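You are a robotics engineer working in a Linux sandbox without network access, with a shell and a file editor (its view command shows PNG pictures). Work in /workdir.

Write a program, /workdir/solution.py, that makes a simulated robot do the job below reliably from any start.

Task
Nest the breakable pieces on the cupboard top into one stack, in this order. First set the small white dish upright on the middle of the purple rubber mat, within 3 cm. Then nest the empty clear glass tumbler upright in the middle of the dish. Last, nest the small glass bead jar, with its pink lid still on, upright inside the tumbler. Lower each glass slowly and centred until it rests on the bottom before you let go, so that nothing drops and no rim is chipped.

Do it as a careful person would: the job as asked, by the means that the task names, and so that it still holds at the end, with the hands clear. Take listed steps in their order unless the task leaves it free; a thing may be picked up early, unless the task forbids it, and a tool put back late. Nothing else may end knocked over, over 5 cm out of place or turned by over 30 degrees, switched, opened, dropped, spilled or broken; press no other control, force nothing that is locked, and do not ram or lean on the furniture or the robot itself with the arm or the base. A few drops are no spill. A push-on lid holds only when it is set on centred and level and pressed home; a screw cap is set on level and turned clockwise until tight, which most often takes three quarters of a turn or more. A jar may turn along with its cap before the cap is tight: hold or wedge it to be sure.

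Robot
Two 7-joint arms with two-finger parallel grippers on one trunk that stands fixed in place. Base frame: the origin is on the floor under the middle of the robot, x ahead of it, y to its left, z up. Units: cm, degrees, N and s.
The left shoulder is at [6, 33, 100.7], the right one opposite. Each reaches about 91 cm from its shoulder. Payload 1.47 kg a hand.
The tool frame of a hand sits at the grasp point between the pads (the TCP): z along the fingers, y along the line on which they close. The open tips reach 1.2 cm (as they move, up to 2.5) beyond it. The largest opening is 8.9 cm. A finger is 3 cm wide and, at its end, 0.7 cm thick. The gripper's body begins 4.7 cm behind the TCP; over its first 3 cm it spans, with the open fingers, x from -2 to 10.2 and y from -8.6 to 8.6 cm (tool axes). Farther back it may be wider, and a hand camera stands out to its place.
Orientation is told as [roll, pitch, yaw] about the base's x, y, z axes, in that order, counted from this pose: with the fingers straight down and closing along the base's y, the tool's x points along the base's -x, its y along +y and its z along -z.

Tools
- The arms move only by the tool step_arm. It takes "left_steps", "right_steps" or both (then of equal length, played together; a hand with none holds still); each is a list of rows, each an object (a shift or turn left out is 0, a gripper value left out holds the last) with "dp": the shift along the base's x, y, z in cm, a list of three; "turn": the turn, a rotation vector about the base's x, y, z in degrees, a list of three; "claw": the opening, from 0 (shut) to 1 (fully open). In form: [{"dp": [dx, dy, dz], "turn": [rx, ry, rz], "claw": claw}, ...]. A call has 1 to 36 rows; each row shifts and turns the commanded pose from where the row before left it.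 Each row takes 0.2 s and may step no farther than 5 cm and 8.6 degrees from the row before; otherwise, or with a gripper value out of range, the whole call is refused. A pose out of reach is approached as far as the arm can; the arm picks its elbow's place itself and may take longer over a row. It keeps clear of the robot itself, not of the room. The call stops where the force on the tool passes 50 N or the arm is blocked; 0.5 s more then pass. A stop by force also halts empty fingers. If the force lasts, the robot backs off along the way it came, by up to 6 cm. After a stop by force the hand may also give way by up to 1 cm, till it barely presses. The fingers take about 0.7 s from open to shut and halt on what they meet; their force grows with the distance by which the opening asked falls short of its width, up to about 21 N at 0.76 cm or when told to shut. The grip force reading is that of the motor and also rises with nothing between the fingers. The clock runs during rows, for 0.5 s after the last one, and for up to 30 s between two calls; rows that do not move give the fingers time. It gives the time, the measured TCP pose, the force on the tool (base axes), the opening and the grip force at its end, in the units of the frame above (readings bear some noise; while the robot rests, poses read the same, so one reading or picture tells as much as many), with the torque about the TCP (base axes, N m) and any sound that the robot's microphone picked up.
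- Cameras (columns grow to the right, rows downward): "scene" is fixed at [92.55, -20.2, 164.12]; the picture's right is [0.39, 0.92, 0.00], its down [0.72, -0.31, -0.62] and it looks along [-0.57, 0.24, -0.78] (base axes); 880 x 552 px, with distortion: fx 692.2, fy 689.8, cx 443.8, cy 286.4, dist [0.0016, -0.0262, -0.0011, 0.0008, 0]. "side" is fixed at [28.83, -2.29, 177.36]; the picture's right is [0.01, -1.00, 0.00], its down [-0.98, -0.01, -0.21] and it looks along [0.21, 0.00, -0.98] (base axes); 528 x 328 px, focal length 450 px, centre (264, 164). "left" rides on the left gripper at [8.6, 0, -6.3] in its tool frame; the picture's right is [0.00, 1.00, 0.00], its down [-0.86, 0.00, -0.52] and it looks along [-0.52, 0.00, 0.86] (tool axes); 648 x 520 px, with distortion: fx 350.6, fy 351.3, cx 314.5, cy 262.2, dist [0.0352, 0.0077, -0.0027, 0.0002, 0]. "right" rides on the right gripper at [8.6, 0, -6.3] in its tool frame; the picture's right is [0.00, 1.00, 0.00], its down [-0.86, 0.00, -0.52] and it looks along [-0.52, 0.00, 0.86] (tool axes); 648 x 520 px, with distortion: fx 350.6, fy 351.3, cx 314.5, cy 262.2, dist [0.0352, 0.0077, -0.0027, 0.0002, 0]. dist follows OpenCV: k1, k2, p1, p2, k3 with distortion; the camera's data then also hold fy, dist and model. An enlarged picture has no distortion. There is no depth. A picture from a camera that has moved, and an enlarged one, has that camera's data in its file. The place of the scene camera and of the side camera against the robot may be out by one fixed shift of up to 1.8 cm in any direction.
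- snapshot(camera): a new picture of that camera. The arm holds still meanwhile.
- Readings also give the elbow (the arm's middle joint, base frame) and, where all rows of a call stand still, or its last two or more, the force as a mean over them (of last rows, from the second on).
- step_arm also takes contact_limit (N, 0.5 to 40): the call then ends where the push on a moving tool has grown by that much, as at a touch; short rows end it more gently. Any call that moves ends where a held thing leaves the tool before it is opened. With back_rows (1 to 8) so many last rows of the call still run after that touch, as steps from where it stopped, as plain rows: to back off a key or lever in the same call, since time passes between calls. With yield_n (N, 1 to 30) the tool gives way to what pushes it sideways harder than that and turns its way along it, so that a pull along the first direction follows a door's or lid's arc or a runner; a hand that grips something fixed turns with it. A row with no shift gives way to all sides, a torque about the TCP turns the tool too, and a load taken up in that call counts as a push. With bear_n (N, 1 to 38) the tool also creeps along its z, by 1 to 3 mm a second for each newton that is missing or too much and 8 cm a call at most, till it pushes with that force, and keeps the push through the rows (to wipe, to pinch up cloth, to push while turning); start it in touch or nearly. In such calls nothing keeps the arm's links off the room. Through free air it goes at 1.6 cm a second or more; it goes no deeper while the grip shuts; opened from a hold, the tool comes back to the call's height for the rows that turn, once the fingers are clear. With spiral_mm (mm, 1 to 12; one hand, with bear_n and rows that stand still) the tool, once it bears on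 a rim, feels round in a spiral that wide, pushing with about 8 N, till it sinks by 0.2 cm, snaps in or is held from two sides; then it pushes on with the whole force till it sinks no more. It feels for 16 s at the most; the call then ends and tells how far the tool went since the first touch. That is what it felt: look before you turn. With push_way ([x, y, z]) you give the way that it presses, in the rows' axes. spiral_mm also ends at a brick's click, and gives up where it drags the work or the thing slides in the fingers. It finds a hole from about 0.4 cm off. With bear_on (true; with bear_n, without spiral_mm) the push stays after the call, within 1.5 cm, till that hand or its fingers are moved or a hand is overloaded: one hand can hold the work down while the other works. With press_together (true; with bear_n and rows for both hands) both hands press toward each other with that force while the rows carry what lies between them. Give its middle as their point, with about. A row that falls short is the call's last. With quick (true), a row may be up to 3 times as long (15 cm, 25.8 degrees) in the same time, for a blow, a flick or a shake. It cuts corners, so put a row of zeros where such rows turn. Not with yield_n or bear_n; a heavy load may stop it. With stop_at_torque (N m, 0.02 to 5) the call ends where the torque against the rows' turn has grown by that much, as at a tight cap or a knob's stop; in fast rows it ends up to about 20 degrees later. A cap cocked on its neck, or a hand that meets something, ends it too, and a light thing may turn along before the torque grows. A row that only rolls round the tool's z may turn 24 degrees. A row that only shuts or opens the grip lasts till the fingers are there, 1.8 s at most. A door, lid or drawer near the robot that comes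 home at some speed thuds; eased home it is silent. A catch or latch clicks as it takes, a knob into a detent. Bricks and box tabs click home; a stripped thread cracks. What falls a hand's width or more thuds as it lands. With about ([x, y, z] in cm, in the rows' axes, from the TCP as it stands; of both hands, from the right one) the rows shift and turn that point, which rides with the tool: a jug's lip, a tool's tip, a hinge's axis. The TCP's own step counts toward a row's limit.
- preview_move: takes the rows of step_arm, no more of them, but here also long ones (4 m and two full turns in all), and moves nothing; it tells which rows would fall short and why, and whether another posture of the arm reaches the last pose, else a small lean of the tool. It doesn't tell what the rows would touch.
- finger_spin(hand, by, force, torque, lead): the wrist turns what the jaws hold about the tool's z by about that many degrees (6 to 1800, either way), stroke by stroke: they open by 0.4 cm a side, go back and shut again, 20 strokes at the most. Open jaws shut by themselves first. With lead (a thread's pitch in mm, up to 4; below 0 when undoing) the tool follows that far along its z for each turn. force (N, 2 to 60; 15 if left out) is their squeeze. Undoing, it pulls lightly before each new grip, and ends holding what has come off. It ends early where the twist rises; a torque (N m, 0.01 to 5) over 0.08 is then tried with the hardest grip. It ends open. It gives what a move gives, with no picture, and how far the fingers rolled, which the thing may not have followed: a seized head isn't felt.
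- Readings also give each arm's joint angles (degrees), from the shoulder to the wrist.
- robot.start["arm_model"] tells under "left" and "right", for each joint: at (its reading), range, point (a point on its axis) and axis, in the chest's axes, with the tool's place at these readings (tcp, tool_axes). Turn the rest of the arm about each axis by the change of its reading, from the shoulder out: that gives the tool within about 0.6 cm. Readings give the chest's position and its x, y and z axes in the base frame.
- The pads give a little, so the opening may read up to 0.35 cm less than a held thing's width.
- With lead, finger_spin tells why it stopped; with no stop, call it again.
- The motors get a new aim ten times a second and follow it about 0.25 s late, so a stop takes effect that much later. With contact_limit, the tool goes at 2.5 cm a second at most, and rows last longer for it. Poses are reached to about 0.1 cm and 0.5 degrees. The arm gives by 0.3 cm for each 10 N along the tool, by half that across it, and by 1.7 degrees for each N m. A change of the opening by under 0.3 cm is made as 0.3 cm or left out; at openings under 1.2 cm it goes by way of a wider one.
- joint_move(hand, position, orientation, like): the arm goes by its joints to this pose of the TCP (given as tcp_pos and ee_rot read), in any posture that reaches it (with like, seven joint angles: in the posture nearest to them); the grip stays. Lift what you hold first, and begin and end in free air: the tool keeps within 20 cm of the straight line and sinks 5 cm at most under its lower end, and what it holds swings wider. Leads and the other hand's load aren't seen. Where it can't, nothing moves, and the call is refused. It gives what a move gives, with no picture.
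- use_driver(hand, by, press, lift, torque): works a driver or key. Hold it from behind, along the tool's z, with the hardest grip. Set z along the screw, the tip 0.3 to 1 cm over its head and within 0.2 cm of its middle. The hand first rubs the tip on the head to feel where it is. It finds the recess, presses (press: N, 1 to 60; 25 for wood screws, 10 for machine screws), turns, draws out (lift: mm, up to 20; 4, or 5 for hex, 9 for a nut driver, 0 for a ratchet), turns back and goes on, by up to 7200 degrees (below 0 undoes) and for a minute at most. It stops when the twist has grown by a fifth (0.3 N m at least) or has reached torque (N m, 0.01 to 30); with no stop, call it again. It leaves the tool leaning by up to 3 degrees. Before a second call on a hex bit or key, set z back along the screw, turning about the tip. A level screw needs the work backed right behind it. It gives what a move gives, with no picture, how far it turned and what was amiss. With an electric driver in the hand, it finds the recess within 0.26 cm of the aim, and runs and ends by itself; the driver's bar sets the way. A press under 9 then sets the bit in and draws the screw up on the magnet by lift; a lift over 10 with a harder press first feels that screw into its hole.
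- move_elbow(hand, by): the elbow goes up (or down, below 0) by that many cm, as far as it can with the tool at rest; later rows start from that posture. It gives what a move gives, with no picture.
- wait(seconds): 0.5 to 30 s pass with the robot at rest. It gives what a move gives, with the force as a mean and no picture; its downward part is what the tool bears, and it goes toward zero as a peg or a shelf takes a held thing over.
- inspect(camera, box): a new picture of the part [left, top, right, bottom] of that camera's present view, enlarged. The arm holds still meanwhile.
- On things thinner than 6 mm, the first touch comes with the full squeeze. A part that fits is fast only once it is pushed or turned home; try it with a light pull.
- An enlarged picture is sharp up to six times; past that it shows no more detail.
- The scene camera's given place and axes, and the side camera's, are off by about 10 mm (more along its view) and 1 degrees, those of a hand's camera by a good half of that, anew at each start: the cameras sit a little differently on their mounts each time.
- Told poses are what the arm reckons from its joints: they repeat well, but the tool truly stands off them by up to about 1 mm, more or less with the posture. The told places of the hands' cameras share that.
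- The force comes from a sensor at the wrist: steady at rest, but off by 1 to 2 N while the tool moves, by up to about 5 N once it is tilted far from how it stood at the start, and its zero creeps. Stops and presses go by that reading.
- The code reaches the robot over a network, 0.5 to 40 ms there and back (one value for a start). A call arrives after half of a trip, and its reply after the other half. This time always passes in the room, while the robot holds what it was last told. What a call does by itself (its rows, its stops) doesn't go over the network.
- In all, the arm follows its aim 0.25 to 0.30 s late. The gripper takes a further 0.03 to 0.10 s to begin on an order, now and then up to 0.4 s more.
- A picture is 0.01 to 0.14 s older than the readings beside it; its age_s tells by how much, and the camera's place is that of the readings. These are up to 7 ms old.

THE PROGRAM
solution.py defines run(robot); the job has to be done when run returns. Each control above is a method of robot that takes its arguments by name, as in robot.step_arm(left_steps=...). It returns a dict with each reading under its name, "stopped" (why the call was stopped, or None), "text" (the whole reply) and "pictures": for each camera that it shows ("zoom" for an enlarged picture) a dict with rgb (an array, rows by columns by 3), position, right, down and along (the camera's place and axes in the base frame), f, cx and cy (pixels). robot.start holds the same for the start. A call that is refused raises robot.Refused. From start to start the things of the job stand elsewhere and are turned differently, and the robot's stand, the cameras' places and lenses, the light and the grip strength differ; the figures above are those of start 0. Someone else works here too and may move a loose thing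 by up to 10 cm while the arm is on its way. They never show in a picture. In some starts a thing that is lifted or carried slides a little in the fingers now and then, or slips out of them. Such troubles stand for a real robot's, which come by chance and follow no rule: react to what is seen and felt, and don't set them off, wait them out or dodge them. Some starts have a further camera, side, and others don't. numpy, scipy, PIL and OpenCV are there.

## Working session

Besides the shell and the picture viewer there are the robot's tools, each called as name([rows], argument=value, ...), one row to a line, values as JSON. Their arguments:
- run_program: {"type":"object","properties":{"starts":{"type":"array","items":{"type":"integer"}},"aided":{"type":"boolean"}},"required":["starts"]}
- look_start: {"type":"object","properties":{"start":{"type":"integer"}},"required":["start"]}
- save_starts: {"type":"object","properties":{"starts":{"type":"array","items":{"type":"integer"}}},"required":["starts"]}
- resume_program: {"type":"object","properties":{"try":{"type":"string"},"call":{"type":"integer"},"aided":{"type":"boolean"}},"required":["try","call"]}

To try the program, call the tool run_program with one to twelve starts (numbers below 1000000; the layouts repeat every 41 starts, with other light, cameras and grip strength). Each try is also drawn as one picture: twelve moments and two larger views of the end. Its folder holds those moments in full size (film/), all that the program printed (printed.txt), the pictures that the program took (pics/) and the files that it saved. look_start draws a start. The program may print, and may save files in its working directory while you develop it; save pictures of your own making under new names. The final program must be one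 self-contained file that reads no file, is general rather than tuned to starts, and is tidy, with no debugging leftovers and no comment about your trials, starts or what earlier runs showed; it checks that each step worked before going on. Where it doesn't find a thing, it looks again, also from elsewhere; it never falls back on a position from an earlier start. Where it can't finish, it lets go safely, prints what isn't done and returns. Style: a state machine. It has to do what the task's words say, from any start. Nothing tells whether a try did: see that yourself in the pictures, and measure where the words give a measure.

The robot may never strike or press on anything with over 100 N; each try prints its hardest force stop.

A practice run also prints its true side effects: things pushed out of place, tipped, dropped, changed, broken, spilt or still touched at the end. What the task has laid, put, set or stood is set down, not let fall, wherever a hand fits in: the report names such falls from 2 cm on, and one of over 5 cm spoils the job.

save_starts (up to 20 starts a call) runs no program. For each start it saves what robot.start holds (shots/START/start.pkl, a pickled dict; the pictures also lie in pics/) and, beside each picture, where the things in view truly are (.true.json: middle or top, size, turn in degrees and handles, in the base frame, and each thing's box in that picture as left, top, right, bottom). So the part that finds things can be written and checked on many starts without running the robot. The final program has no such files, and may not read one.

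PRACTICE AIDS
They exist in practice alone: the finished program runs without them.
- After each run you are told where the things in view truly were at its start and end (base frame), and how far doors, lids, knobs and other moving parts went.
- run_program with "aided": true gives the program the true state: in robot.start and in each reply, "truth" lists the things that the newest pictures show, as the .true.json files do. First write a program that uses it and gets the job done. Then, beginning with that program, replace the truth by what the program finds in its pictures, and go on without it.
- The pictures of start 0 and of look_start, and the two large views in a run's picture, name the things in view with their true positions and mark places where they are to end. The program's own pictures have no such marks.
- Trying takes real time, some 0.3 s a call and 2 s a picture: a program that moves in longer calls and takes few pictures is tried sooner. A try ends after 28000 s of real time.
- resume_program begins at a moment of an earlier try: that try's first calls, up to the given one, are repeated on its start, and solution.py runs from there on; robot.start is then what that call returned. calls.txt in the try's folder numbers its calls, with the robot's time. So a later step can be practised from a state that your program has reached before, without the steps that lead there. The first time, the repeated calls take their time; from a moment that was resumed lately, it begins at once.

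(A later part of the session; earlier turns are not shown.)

run_program(starts=[6,8,17,21,29,31], aided=true)

```text
start 6: the program ran to its end; ended at 53 s after 33 calls; force stops 0; side effects: none; picture: runs/008_start6/film.png
truly, at the start (base frame, cm): small white dish middle [75.7, -9.0, 83.8], turned 69.0 degrees; purple embossing mat middle [56.7, 6.0, 82.1], turned 149.0 degrees; tumbler middle [78.1, 18.0, 86.6], turned 103.0 degrees; bead jar middle [93.9, -15.8, 86.6], turned 50.0 degrees
truly, at the end (base frame, cm): small white dish middle [75.7, -9.0, 83.8], turned 69.0 degrees; purple embossing mat middle [56.7, 6.0, 82.1], turned 149.0 degrees; tumbler middle [78.1, 18.0, 86.6], turned 103.0 degrees; bead jar middle [93.9, -15.8, 86.6], turned 50.0 degrees

start 8: the program crashed; ended at 26 s after 16 calls; force stops 0; side effects: none; picture: runs/008_start8/film.png
truly, at the start (base frame, cm): small white dish middle [65.3, 13.0, 83.8], turned -139.0 degrees; purple embossing mat middle [38.3, 12.2, 82.1], turned -101.0 degrees; tumbler middle [44.0, 26.9, 86.6], turned -96.0 degrees; bead jar middle [71.8, 46.6, 86.6], turned -69.0 degrees
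truly, at the end (base frame, cm): small white dish middle [65.3, 13.0, 83.8], turned -139.0 degrees; purple embossing mat middle [38.3, 12.2, 82.1], turned -101.0 degrees; tumbler middle [44.0, 26.9, 86.6], turned -96.0 degrees; bead jar middle [71.8, 46.6, 86.6], turned -69.0 degrees
left d the left hand was stopped: stopped in row 11 (left hand): the arm was blocked (forearm on something outside); the commanded pose is now the measured one
Traceback (most recent call last):
  File "solution.py", line 826, in run
    room.fold(h); print(np.degrees(h.joints),file=log); room.park(h)
    ~~~~~~~~~^^^
  File "solution.py", line 767, in fold
    self.travel(hand, positions, axes, self.pose_costs(hand, positions, axes, hand.opening, hand.load) + 0.02 * np.abs(turns))
    ~~~~~~~~~~~^^^^^^^^^^^^^^^^^^^^^^^^^^^^^^^^^^^^^^^^^^^^^^^^^^^^^^^^^^^^^^^^^^^^^^^^^^^^^^^^^^^^^^^^^^^^^^^^^^^^^^^^^^^^^^^
  File "solution.py", line 745, in travel
    hand.go(position, pose_axes, 4.5 if hand.load is None else 2.5)
    ~~~~~~~^^^^^^^^^^^^^^^^^^^^^^^^^^^^^^^^^^^^^^^^^^^^^^^^^^^^^^^^
  File "solution.py", line 637, in go
    raise Setback(f"the {self.side} hand was stopped: {stopped}")
<run_path>.Setback: the left hand was stopped: stopped in row 4 (left hand): the arm was blocked; the commanded pose is now the measured one

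start 17: the program ran to its end; ended at 55 s after 33 calls; force stops 0; side effects: none; picture: runs/008_start17/film.png
truly, at the start (base frame, cm): small white dish middle [78.7, -15.5, 83.8], turned -113.0 degrees; purple embossing mat middle [55.2, 13.7, 82.1], turned 28.0 degrees; tumbler middle [78.1, 29.4, 86.6], turned -34.0 degrees; bead jar middle [82.2, 7.4, 86.6], turned 8.0 degrees
truly, at the end (base frame, cm): small white dish middle [78.7, -15.5, 83.8], turned -113.0 degrees; purple embossing mat middle [55.2, 13.7, 82.1], turned 28.0 degrees; tumbler middle [78.1, 29.4, 86.6], turned -34.0 degrees; bead jar middle [82.2, 7.4, 86.6], turned 8.0 degrees

start 21: the program ran to its end; ended at 53 s after 33 calls; force stops 0; side effects: none; picture: runs/008_start21/film.png
truly, at the start (base frame, cm): small white dish middle [67.4, -12.4, 83.8], turned -10.0 degrees; purple embossing mat middle [46.2, 3.5, 82.1], turned -71.0 degrees; tumbler middle [58.0, 20.2, 86.6], turned 64.0 degrees; bead jar middle [76.9, 17.8, 86.6], turned -70.0 degrees
truly, at the end (base frame, cm): small white dish middle [67.4, -12.4, 83.8], turned -10.0 degrees; purple embossing mat middle [46.2, 3.5, 82.1], turned -71.0 degrees; tumbler middle [58.0, 20.2, 86.6], turned 64.0 degrees; bead jar middle [76.9, 17.8, 86.6], turned -70.0 degrees; bead jar lid middle [76.9, 17.8, 90.9], turned -70.0 degrees

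start 29: the program ran to its end; ended at 52 s after 34 calls; force stops 0; side effects: none; picture: runs/008_start29/film.png
truly, at the start (base frame, cm): small white dish middle [27.8, -64.4, 83.8], turned 140.0 degrees; purple embossing mat middle [34.7, -28.8, 82.1], turned 37.0 degrees; tumbler middle [59.5, -44.0, 86.6], turned 163.0 degrees; bead jar middle [65.4, -63.5, 86.6], turned -45.0 degrees
truly, at the end (base frame, cm): small white dish middle [27.8, -64.4, 83.8], turned 140.0 degrees; purple embossing mat middle [34.7, -28.8, 82.1], turned 37.0 degrees; tumbler middle [59.5, -44.0, 86.6], turned 163.0 degrees; bead jar middle [65.4, -63.5, 86.6], turned -45.0 degrees; bead jar lid middle [65.4, -63.5, 90.9], turned -45.0 degrees; lid middle [62.0, -74.0, 103.0], turned 180.0 degrees; crumpled paper ball middle [55.8, -68.0, 83.2], turned 180.0 degrees

start 31: the program ran to its end; ended at 55 s after 33 calls; force stops 0; side effects: none; picture: runs/008_start31/film.png
truly, at the start (base frame, cm): small white dish middle [85.2, -16.6, 83.8], turned -12.0 degrees; purple embossing mat middle [59.6, 14.1, 82.1], turned 134.0 degrees; tumbler middle [70.3, 29.0, 86.6], turned -13.0 degrees; bead jar middle [88.2, 6.0, 86.6], turned -176.0 degrees
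truly, at the end (base frame, cm): small white dish middle [85.2, -16.6, 83.8], turned -12.0 degrees; purple embossing mat middle [59.6, 14.1, 82.1], turned 134.0 degrees; tumbler middle [70.3, 29.0, 86.6], turned -13.0 degrees; bead jar middle [88.2, 6.0, 86.6], turned -176.0 degrees
```

```bash
cd /workdir/runs; for s in 8 6 17 21; do cat 008_start$s/log.txt; done; tail -8 008_start8/calls.txt; ls 008_start8/film
```

```text
left c [ 40.  11. 113.] [ 20. -31.   9. 126.   7.  65.  -6.] 9.9
left a [ 44.  12. 106.] [ 30. -13.  -2. 116.   0.  72. -74.] 13.8
left b [ 42.  18. 113.] [  9. -21.  10. 112.   5.  84.  56.] 20.2
left c [ 45.  12. 109.] [ 28. -38.   0. 153.   0.  15.  -0.] 10.3
left a [ 59.  -0. 104.] [ 45.  17. -15.  88.   4.  60. -68.] 14.4
left b [ 58.  10. 105.] [ 43.  -4. -20. 119.   3.  34.  63.] 20.9
left d [ 62.   8. 121.] [ 45.  -3. -20. 101.  -2.  37.   2.] 24.6
[ 42. -36. -12. 124. -10.  71.   9.]
right c [ 46.  -3. 109.] [ 36. -24.   1. 144.   1.  10.  -1.] 33.5
right a [ 55.   4. 107.] [24. 27. 20. 67. -9. 82. 75.] 37.8
right b [ 49.   8. 112.] [ 12.  13.  38.  83. -11.  72. -57.] 44.3
right d [ 62.  -8. 121.] [ -3.  -3.  27. 100.   3.  37.  -2.] 48.8
[ -1. -38.  17. 125.  14.  71. -12.]
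left c [ 49.  16. 111.] [ 21. -35.   1. 149.   1.  16.  -1.] 10.0
left a [ 58.   8. 104.] [ 39.   8. -14.  99.   1.  58. -67.] 14.2
left b [ 57.  17. 105.] [ 38.   6. -22.  97.   3.  72.  64.] 20.7
left d [ 69.   7. 125.] [ 32.  24. -17.  53.   9.  69.  -4.] 24.9
[ 38. -36. -11. 125.  -9.  70.   8.]
right c [ 46.   4. 109.] [ 41. -15.   2. 136.   2.   8.  -2.] 34.6
right a [ 56.   5. 112.] [29. 20.  9. 70. -2. 74. 65.] 38.7
right b [ 50.  13. 105.] [ 24.  22.  29.  83. -13.  64. -59.] 45.3
right d [ 64.  -1. 123.] [14.  8. 16. 85. -3. 43.  2.] 49.9
[ 14. -36.  10. 125.   8.  71.  -7.]
left c [ 39.   8. 111.] [ 36. -45.   1. 155.   2.  20.  -2.] 10.2
left a [ 47.  -3. 104.] [ 56.   0. -14. 108.  -1.  56. -64.] 14.3
left b [ 52.   4. 104.] [ 48.   0. -16. 108.   2.  56.  64.] 20.8
left d [ 52.   8. 121.] [ 58. -23. -24. 117. -18.  40.  12.] 24.5
[ 56. -38. -18. 125. -16.  72.  13.]
right c [ 36.  -6. 109.] [ 41. -49.   1. 159.   2.  20.  -1.] 32.9
right a [ 50.  -2. 113.] [18. 10. 19. 80. -2. 85. 65.] 37.2
right b [ 44.   2. 107.] [ 16.   3.  28.  99.  -2.  73. -69.] 43.7
right d [ 63.  -5. 125.] [12. 11. 17. 72. -4. 63.  2.] 48.2
[ 11. -36.  10. 125.   8.  70.  -7.]
9 13.9 s preview_move
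10 20.2 s step_arm
11 20.2 s snapshot
12 20.3 s preview_move
13 21.7 s step_arm
14 25.1 s step_arm
15 25.1 s preview_move
16 26.4 s step_arm
00_0s.png
01_0s.png
02_8s.png
03_8s.png
04_14s.png
05_14s.png
06_20s.png
07_20s.png
08_26s.png
09_26s.png
10_26s.png
11_26s.png
```

View /workdir/runs/008_start8/film.png

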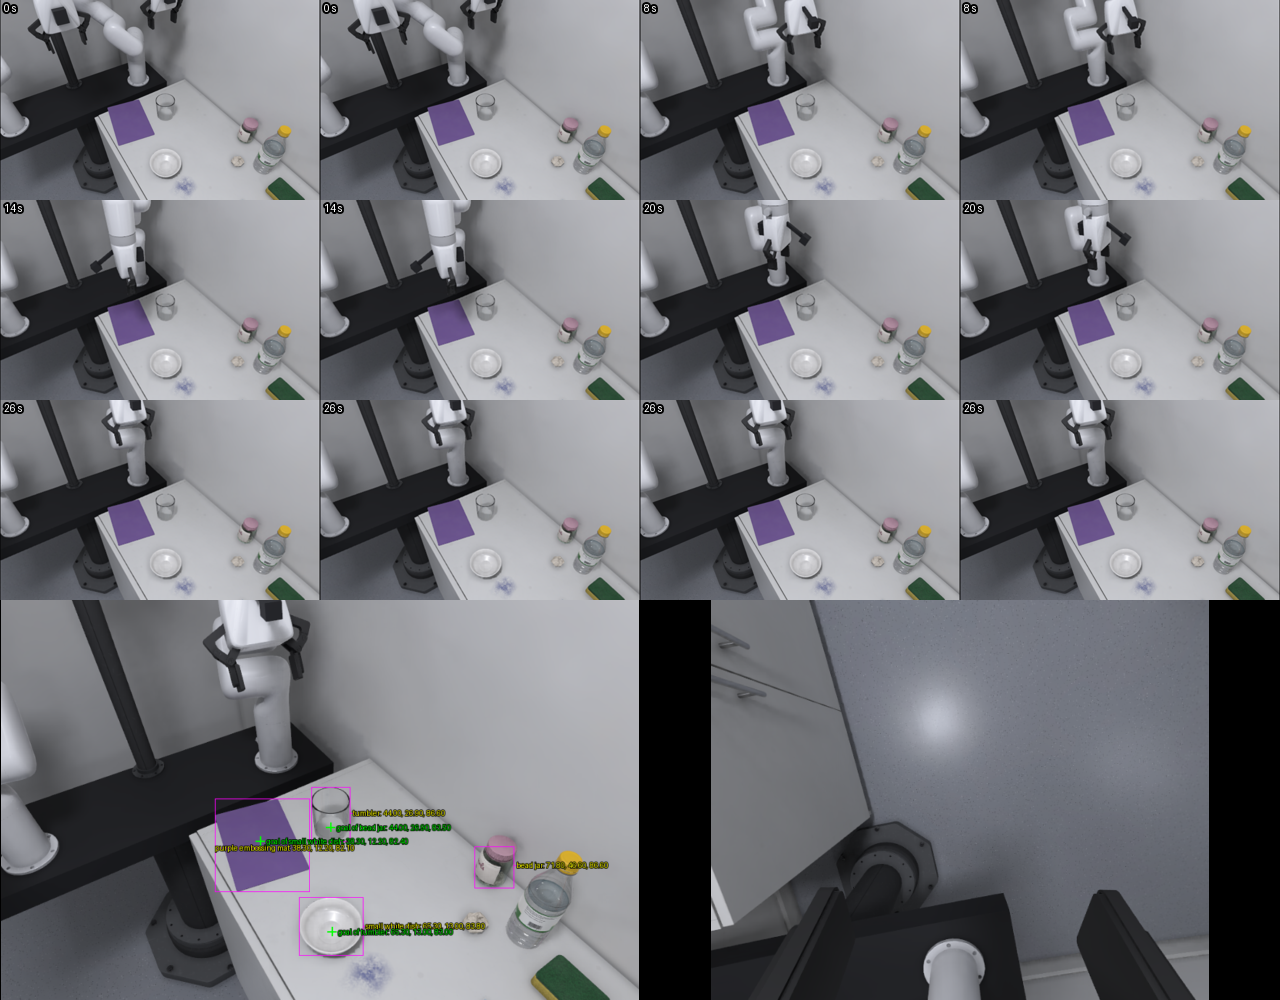

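```bash
cd /workdir && ls && ls dev dev/src runs && cat dev/src/a_head.py dev/src/b_view.py
```

```text
dev
pics
runs
shots
solution.py
start0
dev:
base.py
collect.py
common.py
e1.py
e2.py
e3.py
grid.py
kin.py
list.py
m.png
m1.png
m2.png
mont.py
reach.py
src
t_kin.py
t_wall.py
vis0.py

dev/src:
a_head.py
b_view.py
c_ring.py
d_arm.py
e_hand.py

runs:
004_start0
005_start0
006_start32
007_start29
007_start6
008_start17
008_start21
008_start29
008_start31
008_start6
008_start8
"""Nest a dish, a tumbler and a bead jar into one stack on the purple mat.

A state machine (class Job) drives the work.  The hand cameras are first
calibrated on the mat.  Each piece is then found by its round rim, taken with a
grasp that is planned for reach and clearance, checked in the fingers, centred
over what lies below it and lowered until its weight has left the hand.
Lengths are in cm, angles in degrees unless a name says otherwise.
"""
from dataclasses import dataclass, replace
from functools import cached_property
from itertools import product

import cv2
import numpy as np
from scipy import ndimage
from scipy.optimize import least_squares
from scipy.spatial.transform import Rotation

UP = np.array([0.0, 0.0, 1.0])
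TOOL_DOWN = np.diag([-1.0, 1.0, -1.0])

CUPBOARD_HEIGHT = 82.0
CUPBOARD_DEPTH = 50.0
MAT_HALF = np.array([11.3, 7.6])
MAT_HEIGHT = CUPBOARD_HEIGHT + 0.15


@dataclass(frozen=True)
class Kind:
    """Shape of a round, upright thing."""
    name: str
    radius: float        # at its widest
    height: float
    ring: float          # radius of the circle that shows at its top
    floor: float = 0.0   # how far above its foot the next piece rests in it
    weight: float = 0.0  # N
    grip: float = 0.0    # opening of the fingers that hold it
    gape: float = 0.0    # opening of the fingers that go round it


DISH = Kind("dish", 5.45, 3.6, 5.35, floor=1.15, weight=1.5, grip=0.66, gape=3.0)
TUMBLER = Kind("tumbler", 4.0, 9.2, 3.8, floor=1.2, weight=2.9, grip=7.88, gape=8.89)
JAR = Kind("jar", 3.0, 9.6, 2.5, weight=1.3, grip=5.03, gape=7.0)
BOTTLE = Kind("bottle", 3.6, 21.8, 1.5)
PIECES = (DISH, TUMBLER, JAR)


# ---------------------------------------------------------------- geometry

def unit(vector):
    return vector / np.linalg.norm(vector, axis=-1, keepdims=True)


def turn(rotation_vector):
    """Rotation matrices from rotation vectors in radians."""
    return Rotation.from_rotvec(rotation_vector).as_matrix()


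def turn_between(first, second):
    """Rotation vectors in radians that take the first axes to the second."""
    return Rotation.from_matrix(second @ np.swapaxes(first, -1, -2)).as_rotvec()


def heading(angle):
    """Level unit vectors at the given angles from the base's x."""
    angle = np.radians(angle)
    return np.stack([np.cos(angle), np.sin(angle), np.zeros_like(angle)], axis=-1)


def bearing(vector):
    return np.degrees(np.arctan2(vector[..., 1], vector[..., 0]))


def tool_axes(azimuth, lean, roll=0.0):
    """Fingers that lean from straight down toward an azimuth; at roll 0 the camera rides on top."""
    angles = np.stack(np.broadcast_arrays(azimuth, np.negative(lean), np.add(roll, 180.0)), axis=-1)
    return Rotation.from_euler("ZYZ", angles, degrees=True).as_matrix() @ TOOL_DOWN


def combinations(*values):
    """One array for each list of values, together running through all combinations."""
    return np.array(list(product(*values)), dtype=float).T


def ring_spokes(axis, count):
    """Evenly spaced unit vectors at right angles to an axis."""
    first = unit(np.cross(axis, np.eye(3)[np.argmin(np.abs(axis))]))
    angles = np.linspace(0.0, 2 * np.pi, count, endpoint=False)[:, None]
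    return np.cos(angles) * first + np.sin(angles) * np.cross(axis, first)


@dataclass
class Thing:
    """A round thing, placed by the middle of its top and its upward axis."""
    kind: Kind
    top: np.ndarray
    axis: np.ndarray

    @property
    def foot(self):
        return self.top - self.kind.height * self.axis

    @property
    def tilt(self):
        return np.degrees(np.arccos(np.clip(self.axis[2], -1.0, 1.0)))

    def moved(self, position, axes):
        """The thing, given in a frame, as seen from where that frame has this pose."""
        return Thing(self.kind, position + axes @ self.top, axes @ self.axis)

    def within(self, position, axes):
        """The thing in the frame that has this pose."""
        return Thing(self.kind, (self.top - position) @ axes, self.axis @ axes)


def standing(kind, place, height):
    """An upright thing whose foot is at this place and height."""
    return Thing(kind, np.array([place[0], place[1], height + kind.height]), UP)


# ---------------------------------------------------------------- pictures

class View:
    """A picture with its camera; mount corrects the camera's told turn and place."""

    def __init__(self, picture, mount=np.zeros(6)):
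        self.picture = picture
        told = Rotation.from_matrix(np.array([picture[k] for k in ("right", "down", "along")]).T).as_matrix()
        self.axes = told @ turn(mount[:3])
        self.position = np.asarray(picture["position"], float) + told @ mount[3:]
        self.focal = np.array([picture["f"], picture.get("fy", picture["f"])], float)
        self.centre = np.array([picture["cx"], picture["cy"]], float) - 0.5
        self.dist = np.asarray(picture.get("dist", np.zeros(5)), float)
        self.size = np.array(picture["rgb"].shape[1::-1])

    def project(self, points):
        """Pixels of points; points that are out of sight land far outside the picture."""
        local = (points - self.position) @ self.axes
        depth = np.maximum(local[..., 2], 1e-3)
        x, y = local[..., 0] / depth, local[..., 1] / depth
        k1, k2, p1, p2, k3 = self.dist
        r2 = np.minimum(x * x + y * y, 2.0)
        gain = 1 + r2 * (k1 + r2 * (k2 + r2 * k3))
        bent = np.stack([x * gain + 2 * p1 * x * y + p2 * (r2 + 2 * x * x),
                         y * gain + 2 * p2 * x * y + p1 * (r2 + 2 * y * y)], axis=-1)
        return np.where(r2[..., None] < 2.0, bent * self.focal + self.centre, -1e3)

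    def inside(self, pixels, border=3):
        return np.all((pixels >= border) & (pixels < self.size - 1 - border), axis=-1)

    def local_rays(self, pixels):
        """Rays through pixels, in the camera's own axes."""
        bent = ((pixels - self.centre) / self.focal).reshape(-1, 1, 2)
        flat = cv2.undistortPoints(bent, np.eye(3), self.dist).reshape(-1, 2)
        return np.column_stack([flat, np.ones(len(flat))])

    def on_level(self, local_rays, height):
        """Where rays meet a level plane."""
        rays = local_rays @ self.axes.T
        return self.position + rays * ((height - self.position[2]) / np.minimum(rays[:, 2:], -1e-3))

    def sample(self, image, points):
        """Values of an image at a 2-D array of points, and which of them are in the picture."""
        pixels = self.project(points).astype(np.float32)
        return cv2.remap(image, pixels, None, cv2.INTER_LINEAR, borderMode=cv2.BORDER_REPLICATE), self.inside(pixels)

    def pixel_size(self, point):
        return np.linalg.norm(point - self.position) / self.focal[0]

    @cached_property
    def logs(self):
        """Logarithms of the colour channels, counted from the picture's white."""
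        logs = np.log(cv2.GaussianBlur(self.picture["rgb"].astype(np.float32), (0, 0), 0.7) + 8.0)
        coarse = logs[::4, ::4].reshape(-1, 3)
        level = coarse.mean(axis=1)
        bright = coarse[(level >= np.percentile(level, 60)) & (np.ptp(coarse, axis=1) < 0.35)]
        return logs - np.median(bright if len(bright) else coarse, axis=0)

    @cached_property
    def shade(self):
        return self.logs.mean(axis=2)

    @cached_property
    def tints(self):
        """Red and blue against green."""
        logs = cv2.GaussianBlur(self.logs, (0, 0), 0.8)
        return logs[..., 0] - logs[..., 1], logs[..., 2] - logs[..., 1]

    @cached_property
    def purple(self):
        red, blue = self.tints
        return (red > 0.14) & (blue > 0.3) & (blue > red + 0.03) & (self.shade > -2.0)

    @cached_property
    def pink(self):
        """From 0 to 1, how well each pixel matches the jar's lid."""
        red, blue = self.tints
        hue = np.clip((red - blue - 0.04) / 0.08, 0, 1) * np.clip((blue + 0.06) / 0.06, 0, 1)
        return (np.clip((red - 0.08) / 0.16, 0, 1) * hue * (red < 0.8) * (self.shade > -1.9)).astype(np.float32)

    @cached_property
    def yellow(self):
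        """From 0 to 1, how well each pixel matches the bottle's cap."""
        red, blue = self.tints
        return (np.clip((-blue - 0.3) / 0.4, 0, 1) * (red > 0.0) * (red < 0.45)).astype(np.float32)


def level_grid(centre, half, cell, height):
    """Points of a level square, indexed by x and y."""
    steps = np.arange(-half, half + cell / 2, cell)
    return np.stack(np.broadcast_arrays(centre[0] + steps[:, None], centre[1] + steps[None, :], height), axis=-1)


# ---------------------------------------------------------------- the mat and the cameras' mounts

def mat_outline(view):
    """Rays, in the camera's axes, to the mat's edge where it lies against the bright cupboard."""
    mask = cv2.morphologyEx(view.purple.astype(np.uint8), cv2.MORPH_OPEN, np.ones((5, 5), np.uint8))
    contours = cv2.findContours(mask, cv2.RETR_EXTERNAL, cv2.CHAIN_APPROX_NONE)[0]
    contour = max(contours, key=cv2.contourArea, default=None)
    if contour is None or cv2.contourArea(contour) * view.pixel_size(view.position * [1, 1, 0] + MAT_HEIGHT * UP) ** 2 < 25:
        return np.zeros((0, 3))
    pixels = contour[:, 0].astype(float)
    along = unit(np.roll(pixels, -4, axis=0) - np.roll(pixels, 4, axis=0) + 1e-6)
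    outward = np.column_stack([-along[:, 1], along[:, 0]])
    steps = np.arange(-5.0, 5.1, 0.5)
    probes = (pixels[:, None] + steps[None, :, None] * outward[:, None]).astype(np.float32)
    green = cv2.remap(np.exp(view.logs[..., 1]), probes, None, cv2.INTER_LINEAR)
    low, high = green[:, :3].mean(axis=1), green[:, -3:].mean(axis=1)
    share = np.clip((green - low[:, None]) / np.maximum(high - low, 1e-3)[:, None], -0.3, 1.3)
    crossing = np.argmax(share > 0.5, axis=1).clip(1)
    before, after = share[np.arange(len(share)), crossing - 1], share[np.arange(len(share)), crossing]
    offset = steps[crossing] - 0.5 * (after - 0.5) / np.maximum(after - before, 1e-3)
    good = (high > 1.6 * low) & (np.abs(offset) < 3) & view.inside(pixels, 7)
    edge = (pixels + offset[:, None] * outward)[good]
    return view.local_rays(edge[::max(1, len(edge) // 150)]) if len(edge) >= 40 else np.zeros((0, 3))


def mat_distance(points, mat):
    """Signed distance of points from the edge of the mat, which is [x, y, turn]."""
    axes = heading(np.array([mat[2], mat[2] + 90.0]))[:, :2]
    return np.max(np.abs((points[..., :2] - mat[:2]) @ axes.T) - MAT_HALF, axis=-1)


def find_mat(view):
    """The mat as [x, y, turn], or None unless enough of its outline shows to fix its middle."""
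    rays = mat_outline(view)
    if not len(rays):
        return None
    points = view.on_level(rays, MAT_HEIGHT)[:, :2]
    (x, y), _, angle = cv2.minAreaRect(points.astype(np.float32))
    fits = [least_squares(lambda mat: mat_distance(points, mat), [x, y, angle + quarter], loss="cauchy", f_scale=0.3)
            for quarter in (0.0, 90.0)]
    mat = min(fits, key=lambda fit: fit.cost).x
    near = points[np.abs(mat_distance(points, mat)) < 0.7] - mat[:2]
    sides = near @ heading(np.array([mat[2], mat[2] + 90.0]))[:, :2].T
    seen = [np.sum(sign * sides[:, k] > MAT_HALF[k] - 0.7) >= 10 for k in (0, 1) for sign in (-1, 1)]
    return mat if sum(seen) >= 3 and len(near) > 0.6 * len(points) else None


def fit_mount(pictures, mat):
    """The mount that makes one hand camera's pictures agree on the mat, and their worst misfit."""
    outlines = [(picture, mat_outline(View(picture))) for picture in pictures]
    outlines = [(picture, rays) for picture, rays in outlines if len(rays)]
    spread = np.array([0.012] * 3 + [0.7] * 3)

    def misfits(values):
        return [mat_distance(View(picture, values[:6]).on_level(rays, MAT_HEIGHT), values[6:]) for picture, rays in outlines]

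    values = np.concatenate([np.zeros(6), mat])
    for scale in (1.0, 0.25, 0.08):
        values = least_squares(lambda v: np.concatenate(misfits(v) + [0.3 * scale * v[:6] / spread]), values,
                               x_scale=np.append(spread, [1, 1, 3]), loss="cauchy", f_scale=scale).x
    return values[:6], values[6:], max(np.median(np.abs(misfit)) for misfit in misfits(values))


# ---------------------------------------------------------------- the cupboard and the wall

EDGE_CELL = 0.3


def level_edges(view, centre):
    """Places and normal directions of the edges in a picture, laid onto the cupboard top."""
    grid = level_grid(centre, 75.0, EDGE_CELL, CUPBOARD_HEIGHT)
    shade, seen = view.sample(view.shade, grid)
    usable = ndimage.binary_erosion(seen & ~view.sample(view.purple.astype(np.uint8), grid)[0].astype(bool), iterations=3)
    lit = ndimage.maximum_filter(shade, 7) > -0.6
    slopes = [ndimage.gaussian_filter(shade, 1.0, order=order) for order in ((0, 1), (1, 0))]
    edges = cv2.Canny(*[np.clip(2000 * slope, -3e4, 3e4).astype(np.int16) for slope in slopes], 8, 20, L2gradient=True)
    keep = (edges > 0) & usable & lit
    return grid[keep], np.degrees(np.arctan2(slopes[0][keep], slopes[1][keep]))


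def line_lengths(edges, angle, offsets, width):
    """How long a stretch of edge lies along each line with this normal and these offsets."""
    points, normals = edges
    points = points[np.abs((normals - angle + 90) % 180 - 90) < 12]
    along = np.round(points @ heading(angle + 90.0) / 1.5).astype(int)
    across = np.round((points @ heading(angle) - offsets[0]) / (offsets[1] - offsets[0])).astype(int)
    keep = (across >= 0) & (across < len(offsets))
    hits = np.zeros((len(offsets), 301), bool)
    hits[across[keep], along[keep].clip(-150, 150) + 150] = True
    return 1.5 * ndimage.maximum_filter1d(hits, width, axis=0).sum(axis=1)


def find_wall(views, mat, shoulders):
    """The wall behind the cupboard as (direction of its normal, offset), by the cupboard's outline."""
    edges = [level_edges(view, mat) for view in views]
    offsets = np.arange(-60.0, 60.1, 0.5)
    depth = round(CUPBOARD_DEPTH / 0.5)
    middle = np.append(mat[:2], 0.0)
    lengths = {}
    for angle in range(180):
        each = [line_lengths((points - middle, normals), float(angle), offsets, 2) for points, normals in edges]
        lengths[angle] = sum(ndimage.maximum_filter1d(np.clip(length - 12.0, 0, 35), 9) for length in each)
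        lengths[angle + 180] = lengths[angle][::-1]
    best = (0.0, None)
    for angle, length in lengths.items():
        normal = heading(float(angle))
        nearest = max(np.max((shoulders - middle) @ normal) + 10.0, 5.0)
        allowed = (offsets[depth:] > nearest) & (offsets[depth:] < CUPBOARD_DEPTH - 3.0)
        score = allowed * np.sqrt(length[depth:] * length[:-depth]) + allowed * 0.3 * lengths[(angle + 90) % 360].max()
        score = ndimage.uniform_filter1d(score, 5)
        if score.max() > best[0]:
            best = (score.max(), (float(angle), offsets[depth:][score.argmax()] + middle @ normal))
    return best[1]
```

```bash
cd /workdir && cat dev/src/c_ring.py dev/src/d_arm.py
```

```text
# ---------------------------------------------------------------- round things

SEARCH_CELL = 0.2
SPOKES = 96


def ring_hints(view, kind, centre, half, height, count=3):
    """The likeliest places, within a level square, for the top of a thing of this kind."""
    grid = level_grid(centre, half + kind.ring, SEARCH_CELL, height)
    offsets = level_grid((0, 0), kind.ring + 1.0, SEARCH_CELL, 0.0)
    radius, angle = np.linalg.norm(offsets, axis=-1), 2 * np.radians(bearing(offsets))
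    if kind in (JAR, BOTTLE):
        colour, seen = view.sample(view.pink if kind is JAR else view.yellow, grid)
        disc, rim = radius < kind.ring, (radius > kind.ring + 0.3) & (radius < kind.ring + 1.0)
        score = cv2.filter2D(colour * seen, -1, disc / disc.sum() - 0.7 * rim / rim.sum())
    else:
        shade, seen = view.sample(view.shade, grid)
        seen = ndimage.binary_erosion(seen, iterations=2)
        if kind is DISH:
            x, y = (ndimage.gaussian_filter(shade, 0.8, order=order) for order in ((1, 0), (0, 1)))
            wave = (x + 1j * y) ** 2 / (x * x + y * y + 0.006 ** 2) * (ndimage.maximum_filter(shade, 5) > -0.7)
        else:
            xx, xy, yy = (ndimage.gaussian_filter(shade, 1.0, order=order) for order in ((2, 0), (1, 1), (0, 2)))
            wave = xx - yy + 2j * xy
            wave = wave * (xx + yy > 0) * np.abs(wave) / (np.abs(wave) ** 2 + 0.015 ** 2)
        band = np.exp(-0.5 * ((radius - kind.ring) / 0.15) ** 2)
        score = sum(cv2.filter2D((part * seen).astype(np.float32), -1, band * weight / band.sum())
                    for part, weight in ((wave.real, np.cos(angle)), (wave.imag, np.sin(angle))))
    peaks = np.argwhere((score == ndimage.maximum_filter(score, 11)) & (score > 0.15))
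    return [grid[i, j] for i, j in sorted(peaks, key=lambda peak: -score[tuple(peak)])[:count]]


def ring_marks(view, thing, reach, spheres):
    """Rays to where a thing's ring shows along each spoke, with which spokes are in sight and marked."""
    kind = thing.kind
    spokes = ring_spokes(thing.axis, SPOKES)
    pixel = view.pixel_size(thing.top)
    step = 0.5 * pixel
    blur = max(0.09 if kind is TUMBLER else 0.0, 0.8 * pixel) / step
    padding = int(3 * blur) + 1
    radii = kind.ring + step * np.arange(-int(reach / step) - padding - 1, int(reach / step) + padding + 2)
    points = thing.top + radii[None, :, None] * spokes[:, None]
    shade, seen = view.sample(view.shade, points)
    shade = ndimage.uniform_filter1d(shade, 1, axis=0)
    if kind is TUMBLER:
        response = ndimage.gaussian_filter1d(shade, blur, axis=1, order=2) * blur ** 2 / 0.012
    elif kind is DISH:
        response = -ndimage.gaussian_filter1d(shade, blur, axis=1, order=1) * blur / 0.004
    else:
        colour = view.sample(view.pink if kind is JAR else view.yellow, points)[0]
        within = colour[:, :padding].mean(axis=1, keepdims=True) > 0.3
        slope = np.abs(ndimage.gaussian_filter1d(shade, blur, axis=1, order=1))
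        response = within * (slope - 0.3 * ndimage.gaussian_filter1d(colour, blur, axis=1, order=1)) * blur / 0.012
    peak = response[:, padding:-padding].argmax(axis=1) + padding
    before, at, after = (response[np.arange(SPOKES), peak + shift] for shift in (-1, 0, 1))
    marked = (at > 1.0) & (at >= before) & (at >= after)
    found = radii[peak] + step * np.clip(0.5 * (before - after) / np.minimum(before - 2 * at + after, -1e-9), -1, 1)
    in_sight = seen.all(axis=1) & ~hidden(view.position, thing.top + kind.ring * spokes, *spheres)
    return thing.top + found[:, None] * spokes - view.position, in_sight, marked & in_sight


def hidden(eye, points, centres, radii):
    """Which points (..., P, 3) lie behind one of the spheres (..., K, 3) as seen from an eye (..., 3)."""
    sight = points - eye[..., None, :]
    length = np.linalg.norm(sight, axis=-1, keepdims=True)
    spheres = centres - eye[..., None, :]
    along = np.clip((sight / length) @ np.swapaxes(spheres, -1, -2), 0, length)
    squares = np.sum(spheres ** 2, axis=-1)[..., None, :] - 2 * along * ((sight / length) @ np.swapaxes(spheres, -1, -2)) + along ** 2
    return np.any(squares < radii ** 2, axis=-1)


NO_SPHERES = (np.zeros((0, 3)), np.zeros(0))


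def fit_ring(view, guess, spheres=NO_SPHERES, reach=0.7, rise=0.02, tilt=0.02):
    """Fit a thing to its ring in a picture; rise (cm) and tilt are how far it may depart from the guess.

    Gives the thing and the share of its whole ring that bears the fit out, then the share that is in sight.
    """
    sideways = ring_spokes(guess.axis, 4)[:2]
    spread = np.array([3.0, 3.0, rise, np.radians(tilt), np.radians(tilt)])
    pixel = view.pixel_size(guess.top)

    def posed(values):
        return Thing(guess.kind, guess.top + values[:2] @ sideways + values[2] * guess.axis,
                     unit(guess.axis + values[3:] @ sideways))

    def misfit(values, rays):
        thing = posed(values)
        meet = view.position + rays * ((thing.top - view.position) @ thing.axis / (rays @ thing.axis))[:, None]
        return np.linalg.norm(meet - thing.top, axis=1) - guess.kind.ring

    values = np.zeros(5)
    for width in (reach, 0.6 * reach, 0.3, 0.2):
        rays, in_sight, marked = ring_marks(view, posed(values), max(width, 1.5 * pixel), spheres)
        if marked.sum() < 12:
            return guess, 0.0, in_sight.mean()
        scale = max(0.25 * width, 0.5 * pixel)
        values = least_squares(lambda v: np.append(misfit(v, rays[marked]), 0.1 * scale * v / spread), values,
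                               x_scale=spread, loss=data_loss(marked.sum()), f_scale=scale).x
    close = np.abs(misfit(values, rays[marked])) < max(0.08, 0.9 * pixel)
    return posed(values), close.sum() / SPOKES, in_sight.mean()


def data_loss(count):
    """A loss that forgives outliers among the first residuals and keeps the others square."""
    def loss(squares):
        forgiving = np.arange(len(squares)) < count
        return np.where(forgiving, [np.log1p(squares), 1 / (1 + squares), -1 / (1 + squares) ** 2],
                        [100 * squares, np.full_like(squares, 100), np.zeros_like(squares)])
    return loss


# ---------------------------------------------------------------- the arms' model

FULL_OPENING = 8.89
CAMERA_PLACE = np.array([8.6, 0.0, -6.3])
CAMERA_AXES = np.array([[0.0, 1.0, 0.0], [-0.8564, 0.0, -0.5164], [-0.5164, 0.0, 0.8564]]).T
CAMERA_FIELD = np.array([0.85, 0.69])
PALM_SPHERES = np.array(
    [[0, y, -6.7, 2.2] for y in (-3, -1, 1, 3)] + [[0, y, -10, 3.0] for y in (-2.2, 2.2)]
    + [[0, y, -13.3, 3.7] for y in (-1.4, 1.4)] + [[0, 0, -17, 4.0], [0, 0, -21, 4.2], [0, 0, -25, 4.8]]
    + [[-4.2, 0, -9.8, 2.7], [0, 5, -16.5, 1.3], [0, -5, -16.5, 1.3], [6, 0, -10.2, 1.2], [9.2, 0, -8.1, 1.9]])


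def tip_reach(opening):
    """How far the finger tips reach beyond the TCP; they swing on links 5.5 cm long."""
    return np.sqrt(5.5 ** 2 - (opening / 2 - 0.9) ** 2) - 3.0


def finger_spheres(opening):
    """Rows of [x, y, z, radius] in the tool frame that cover both fingers and their links."""
    face, tip = opening / 2, tip_reach(opening)
    bend = np.array([np.interp(opening, [0, 1.8, 6.1, 8.9], along) for along in ([5.4, 6, 7.7, 8.6], [-3.9, -4.2, -5.5, -6.7])])
    knuckle = np.array([face + 1.0, tip - 4.5])
    one = [[x, face + 0.35, tip - back, 0.42] for x in (-1.15, -0.4, 0.4, 1.15) for back in (0.35, 1.1, 1.9, 2.7, 3.5)]
    one += [[0, face + 0.7, tip - back, 0.7] for back in (1.5, 2.5)]
    one += [[x, *knuckle, 1.0] for x in (-0.6, 0.6)]
    one += [[0, *(knuckle + share * (bend - [0.8, 0] - knuckle)), 1.0] for share in (0.5, 1.0)]
    return np.concatenate([one, np.array(one) * [1, -1, 1, 1]])


def load_spheres(thing):
    """Rows of [x, y, z, radius] that cover a thing."""
    kind = thing.kind
    size = min(kind.radius, kind.height) / 2.5
    heights = np.linspace(0.8 * size, kind.height - 0.8 * size, int(kind.height / size))
    rims = (kind.radius - 0.9 * size) * ring_spokes(thing.axis, int(2 * np.pi * kind.radius / size / 1.5))
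    centres = (thing.foot + heights[:, None, None] * thing.axis + np.vstack([rims, np.zeros(3)])).reshape(-1, 3)
    return np.column_stack([centres, np.full(len(centres), size)])


def carried(spheres, position, axes):
    """Centres and radii of spheres that ride with the tool."""
    return position[..., None, :] + spheres[:, :3] @ np.swapaxes(axes, -1, -2), spheres[:, 3]


class Chain:
    """One arm's kinematics, for many postures at once; joint angles are in radians."""

    def __init__(self, start, side):
        model = start["arm_model"][side]
        chest, origin = np.array(start["chest axes"]).T, np.array(start["chest position"])
        self.reference, self.limits = np.radians(model["at"]), np.radians(model["range"])
        self.points = np.array(model["point"]) @ chest.T + origin
        self.axes = unit(np.array(model["axis"]) @ chest.T)
        self.crosses = np.cross(np.eye(3), self.axes[:, None])
        self.tcp = chest @ model["tcp"] + origin
        self.tool = Rotation.from_matrix(chest @ np.array(model["tool_axes"]).T).as_matrix()
        self.shoulder = self.points[0]
        self.span = np.linalg.norm(self.points[3] - self.shoulder) + np.linalg.norm(self.points[5] - self.points[3])

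    def forward(self, joints):
        """The tool's position and axes, and a point and the direction of each joint's axis."""
        rotation, shift = np.eye(3) * np.ones(joints.shape[:-1] + (1, 1)), np.zeros(joints.shape[:-1] + (3,))
        points, axes = [], []
        for index, cross in enumerate(self.crosses):
            points.append(shift + rotation @ self.points[index])
            axes.append(rotation @ self.axes[index])
            angle = (joints[..., index] - self.reference[index])[..., None, None]
            rotation = rotation @ (np.eye(3) + np.sin(angle) * cross + (1 - np.cos(angle)) * (cross @ cross))
            shift = points[-1] - rotation @ self.points[index]
        return shift + rotation @ self.tcp, rotation @ self.tool, np.stack(points, -2), np.stack(axes, -2)

    def ready(self, azimuth):
        """The folded posture, elbow up and camera on top, that faces an azimuth."""
        joints = np.radians([0.0, -35.0, 0.0, 125.0, 0.0, 70.0, 0.0]) * np.ones(np.shape(azimuth) + (1,))
        joints[..., 0] = np.radians(azimuth) * np.sign(self.axes[0, 2])
        return joints

    def follow(self, joints, position, axes, steps):
        """Postures (N, steps, 7) on straight ways to N poses by the least joint motion, and how far they miss."""
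        begin, begin_axes = self.forward(joints)[:2]
        swing = turn_between(begin_axes, axes)
        postures, miss = [], np.zeros(len(joints))
        for share in np.arange(1, steps + 1) / steps:
            goal, goal_axes = begin + share * (position - begin), turn(share * swing) @ begin_axes
            for _ in range(8 if share == 1 else 3):
                at, at_axes, points, directions = self.forward(joints)
                twist = 0.5 * np.cross(at_axes, goal_axes, axis=-2).sum(axis=-1)
                error = np.concatenate([(goal - at) / 50, twist], axis=-1)
                columns = np.concatenate([np.cross(directions, at[:, None] - points) / 50, directions], axis=-1)
                change = columns @ np.linalg.solve(np.swapaxes(columns, 1, 2) @ columns + 3e-4 * np.eye(6), error[..., None])
                joints = joints + np.clip(change[..., 0], -0.3, 0.3)
            postures.append(joints)
            miss = np.maximum(miss, 50 * np.linalg.norm(error, axis=-1) * (1.0 if share == 1 else 0.1))
        return np.stack(postures, axis=1), miss

    def solve(self, position, axes):
        """Postures for N poses, reached from the ready posture, and how far they miss."""
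        postures, miss = self.follow(self.ready(bearing(position - self.shoulder)), position, axes, 6)
        return postures[:, -1], miss

    def strain(self, joints):
        """A cost for nearing a joint's limit, the full stretch or a far backward lean; infinite past the first two."""
        points = self.forward(joints)[2]
        slack = self.span - np.linalg.norm(points[..., 5, :] - self.shoulder, axis=-1)
        room = np.degrees(np.minimum(joints - self.limits[:, 0], self.limits[:, 1] - joints)).min(axis=-1)
        cost = 2.0 * np.clip(1 - slack / 3.0, 0, None) ** 2 + 2.0 * np.clip(1 - room / 25.0, 0, None) ** 2
        cost += np.clip(-np.degrees(joints[..., 1]) / 20.0 - 2.5, 0, None) ** 2
        return np.where((slack > 0.3) & (room > 4.0), cost, np.inf)

    def limb_spheres(self, joints):
        """Centres and radii of spheres that cover the arm from its elbow to its wrist."""
        _, _, points, directions = self.forward(joints)
        elbow, wrist, flange = points[..., 3, :], points[..., 5, :], points[..., 6, :]
        forearm = directions[..., 4, :] * np.sign(np.sum(directions[..., 4, :] * (elbow - wrist), axis=-1, keepdims=True))
        centres = [elbow, wrist, (wrist + flange) / 2] + [wrist + back * forearm for back in (8, 16, 24, 32)]
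        return np.stack(centres, axis=-2), np.array([9.0, 8.0, 5.5, 8.0, 7.0, 6.5, 7.0])


def thing_gaps(thing, centres, radii):
    """How far spheres are from a thing, taken as a solid cylinder."""
    offset = centres - (thing.top + thing.foot) / 2
    along = offset @ thing.axis
    outside = np.stack([np.linalg.norm(offset - along[..., None] * thing.axis, axis=-1) - thing.kind.radius,
                        np.abs(along) - thing.kind.height / 2], axis=-1)
    return np.linalg.norm(np.maximum(outside, 0), axis=-1) + np.minimum(outside.max(axis=-1), 0) - radii


def crowding(gaps, wanted):
    """A cost that grows as gaps fall under the wanted ones."""
    return 6.0 * np.sum(np.clip(1 - gaps / wanted, 0, None) ** 2, axis=-1)
```

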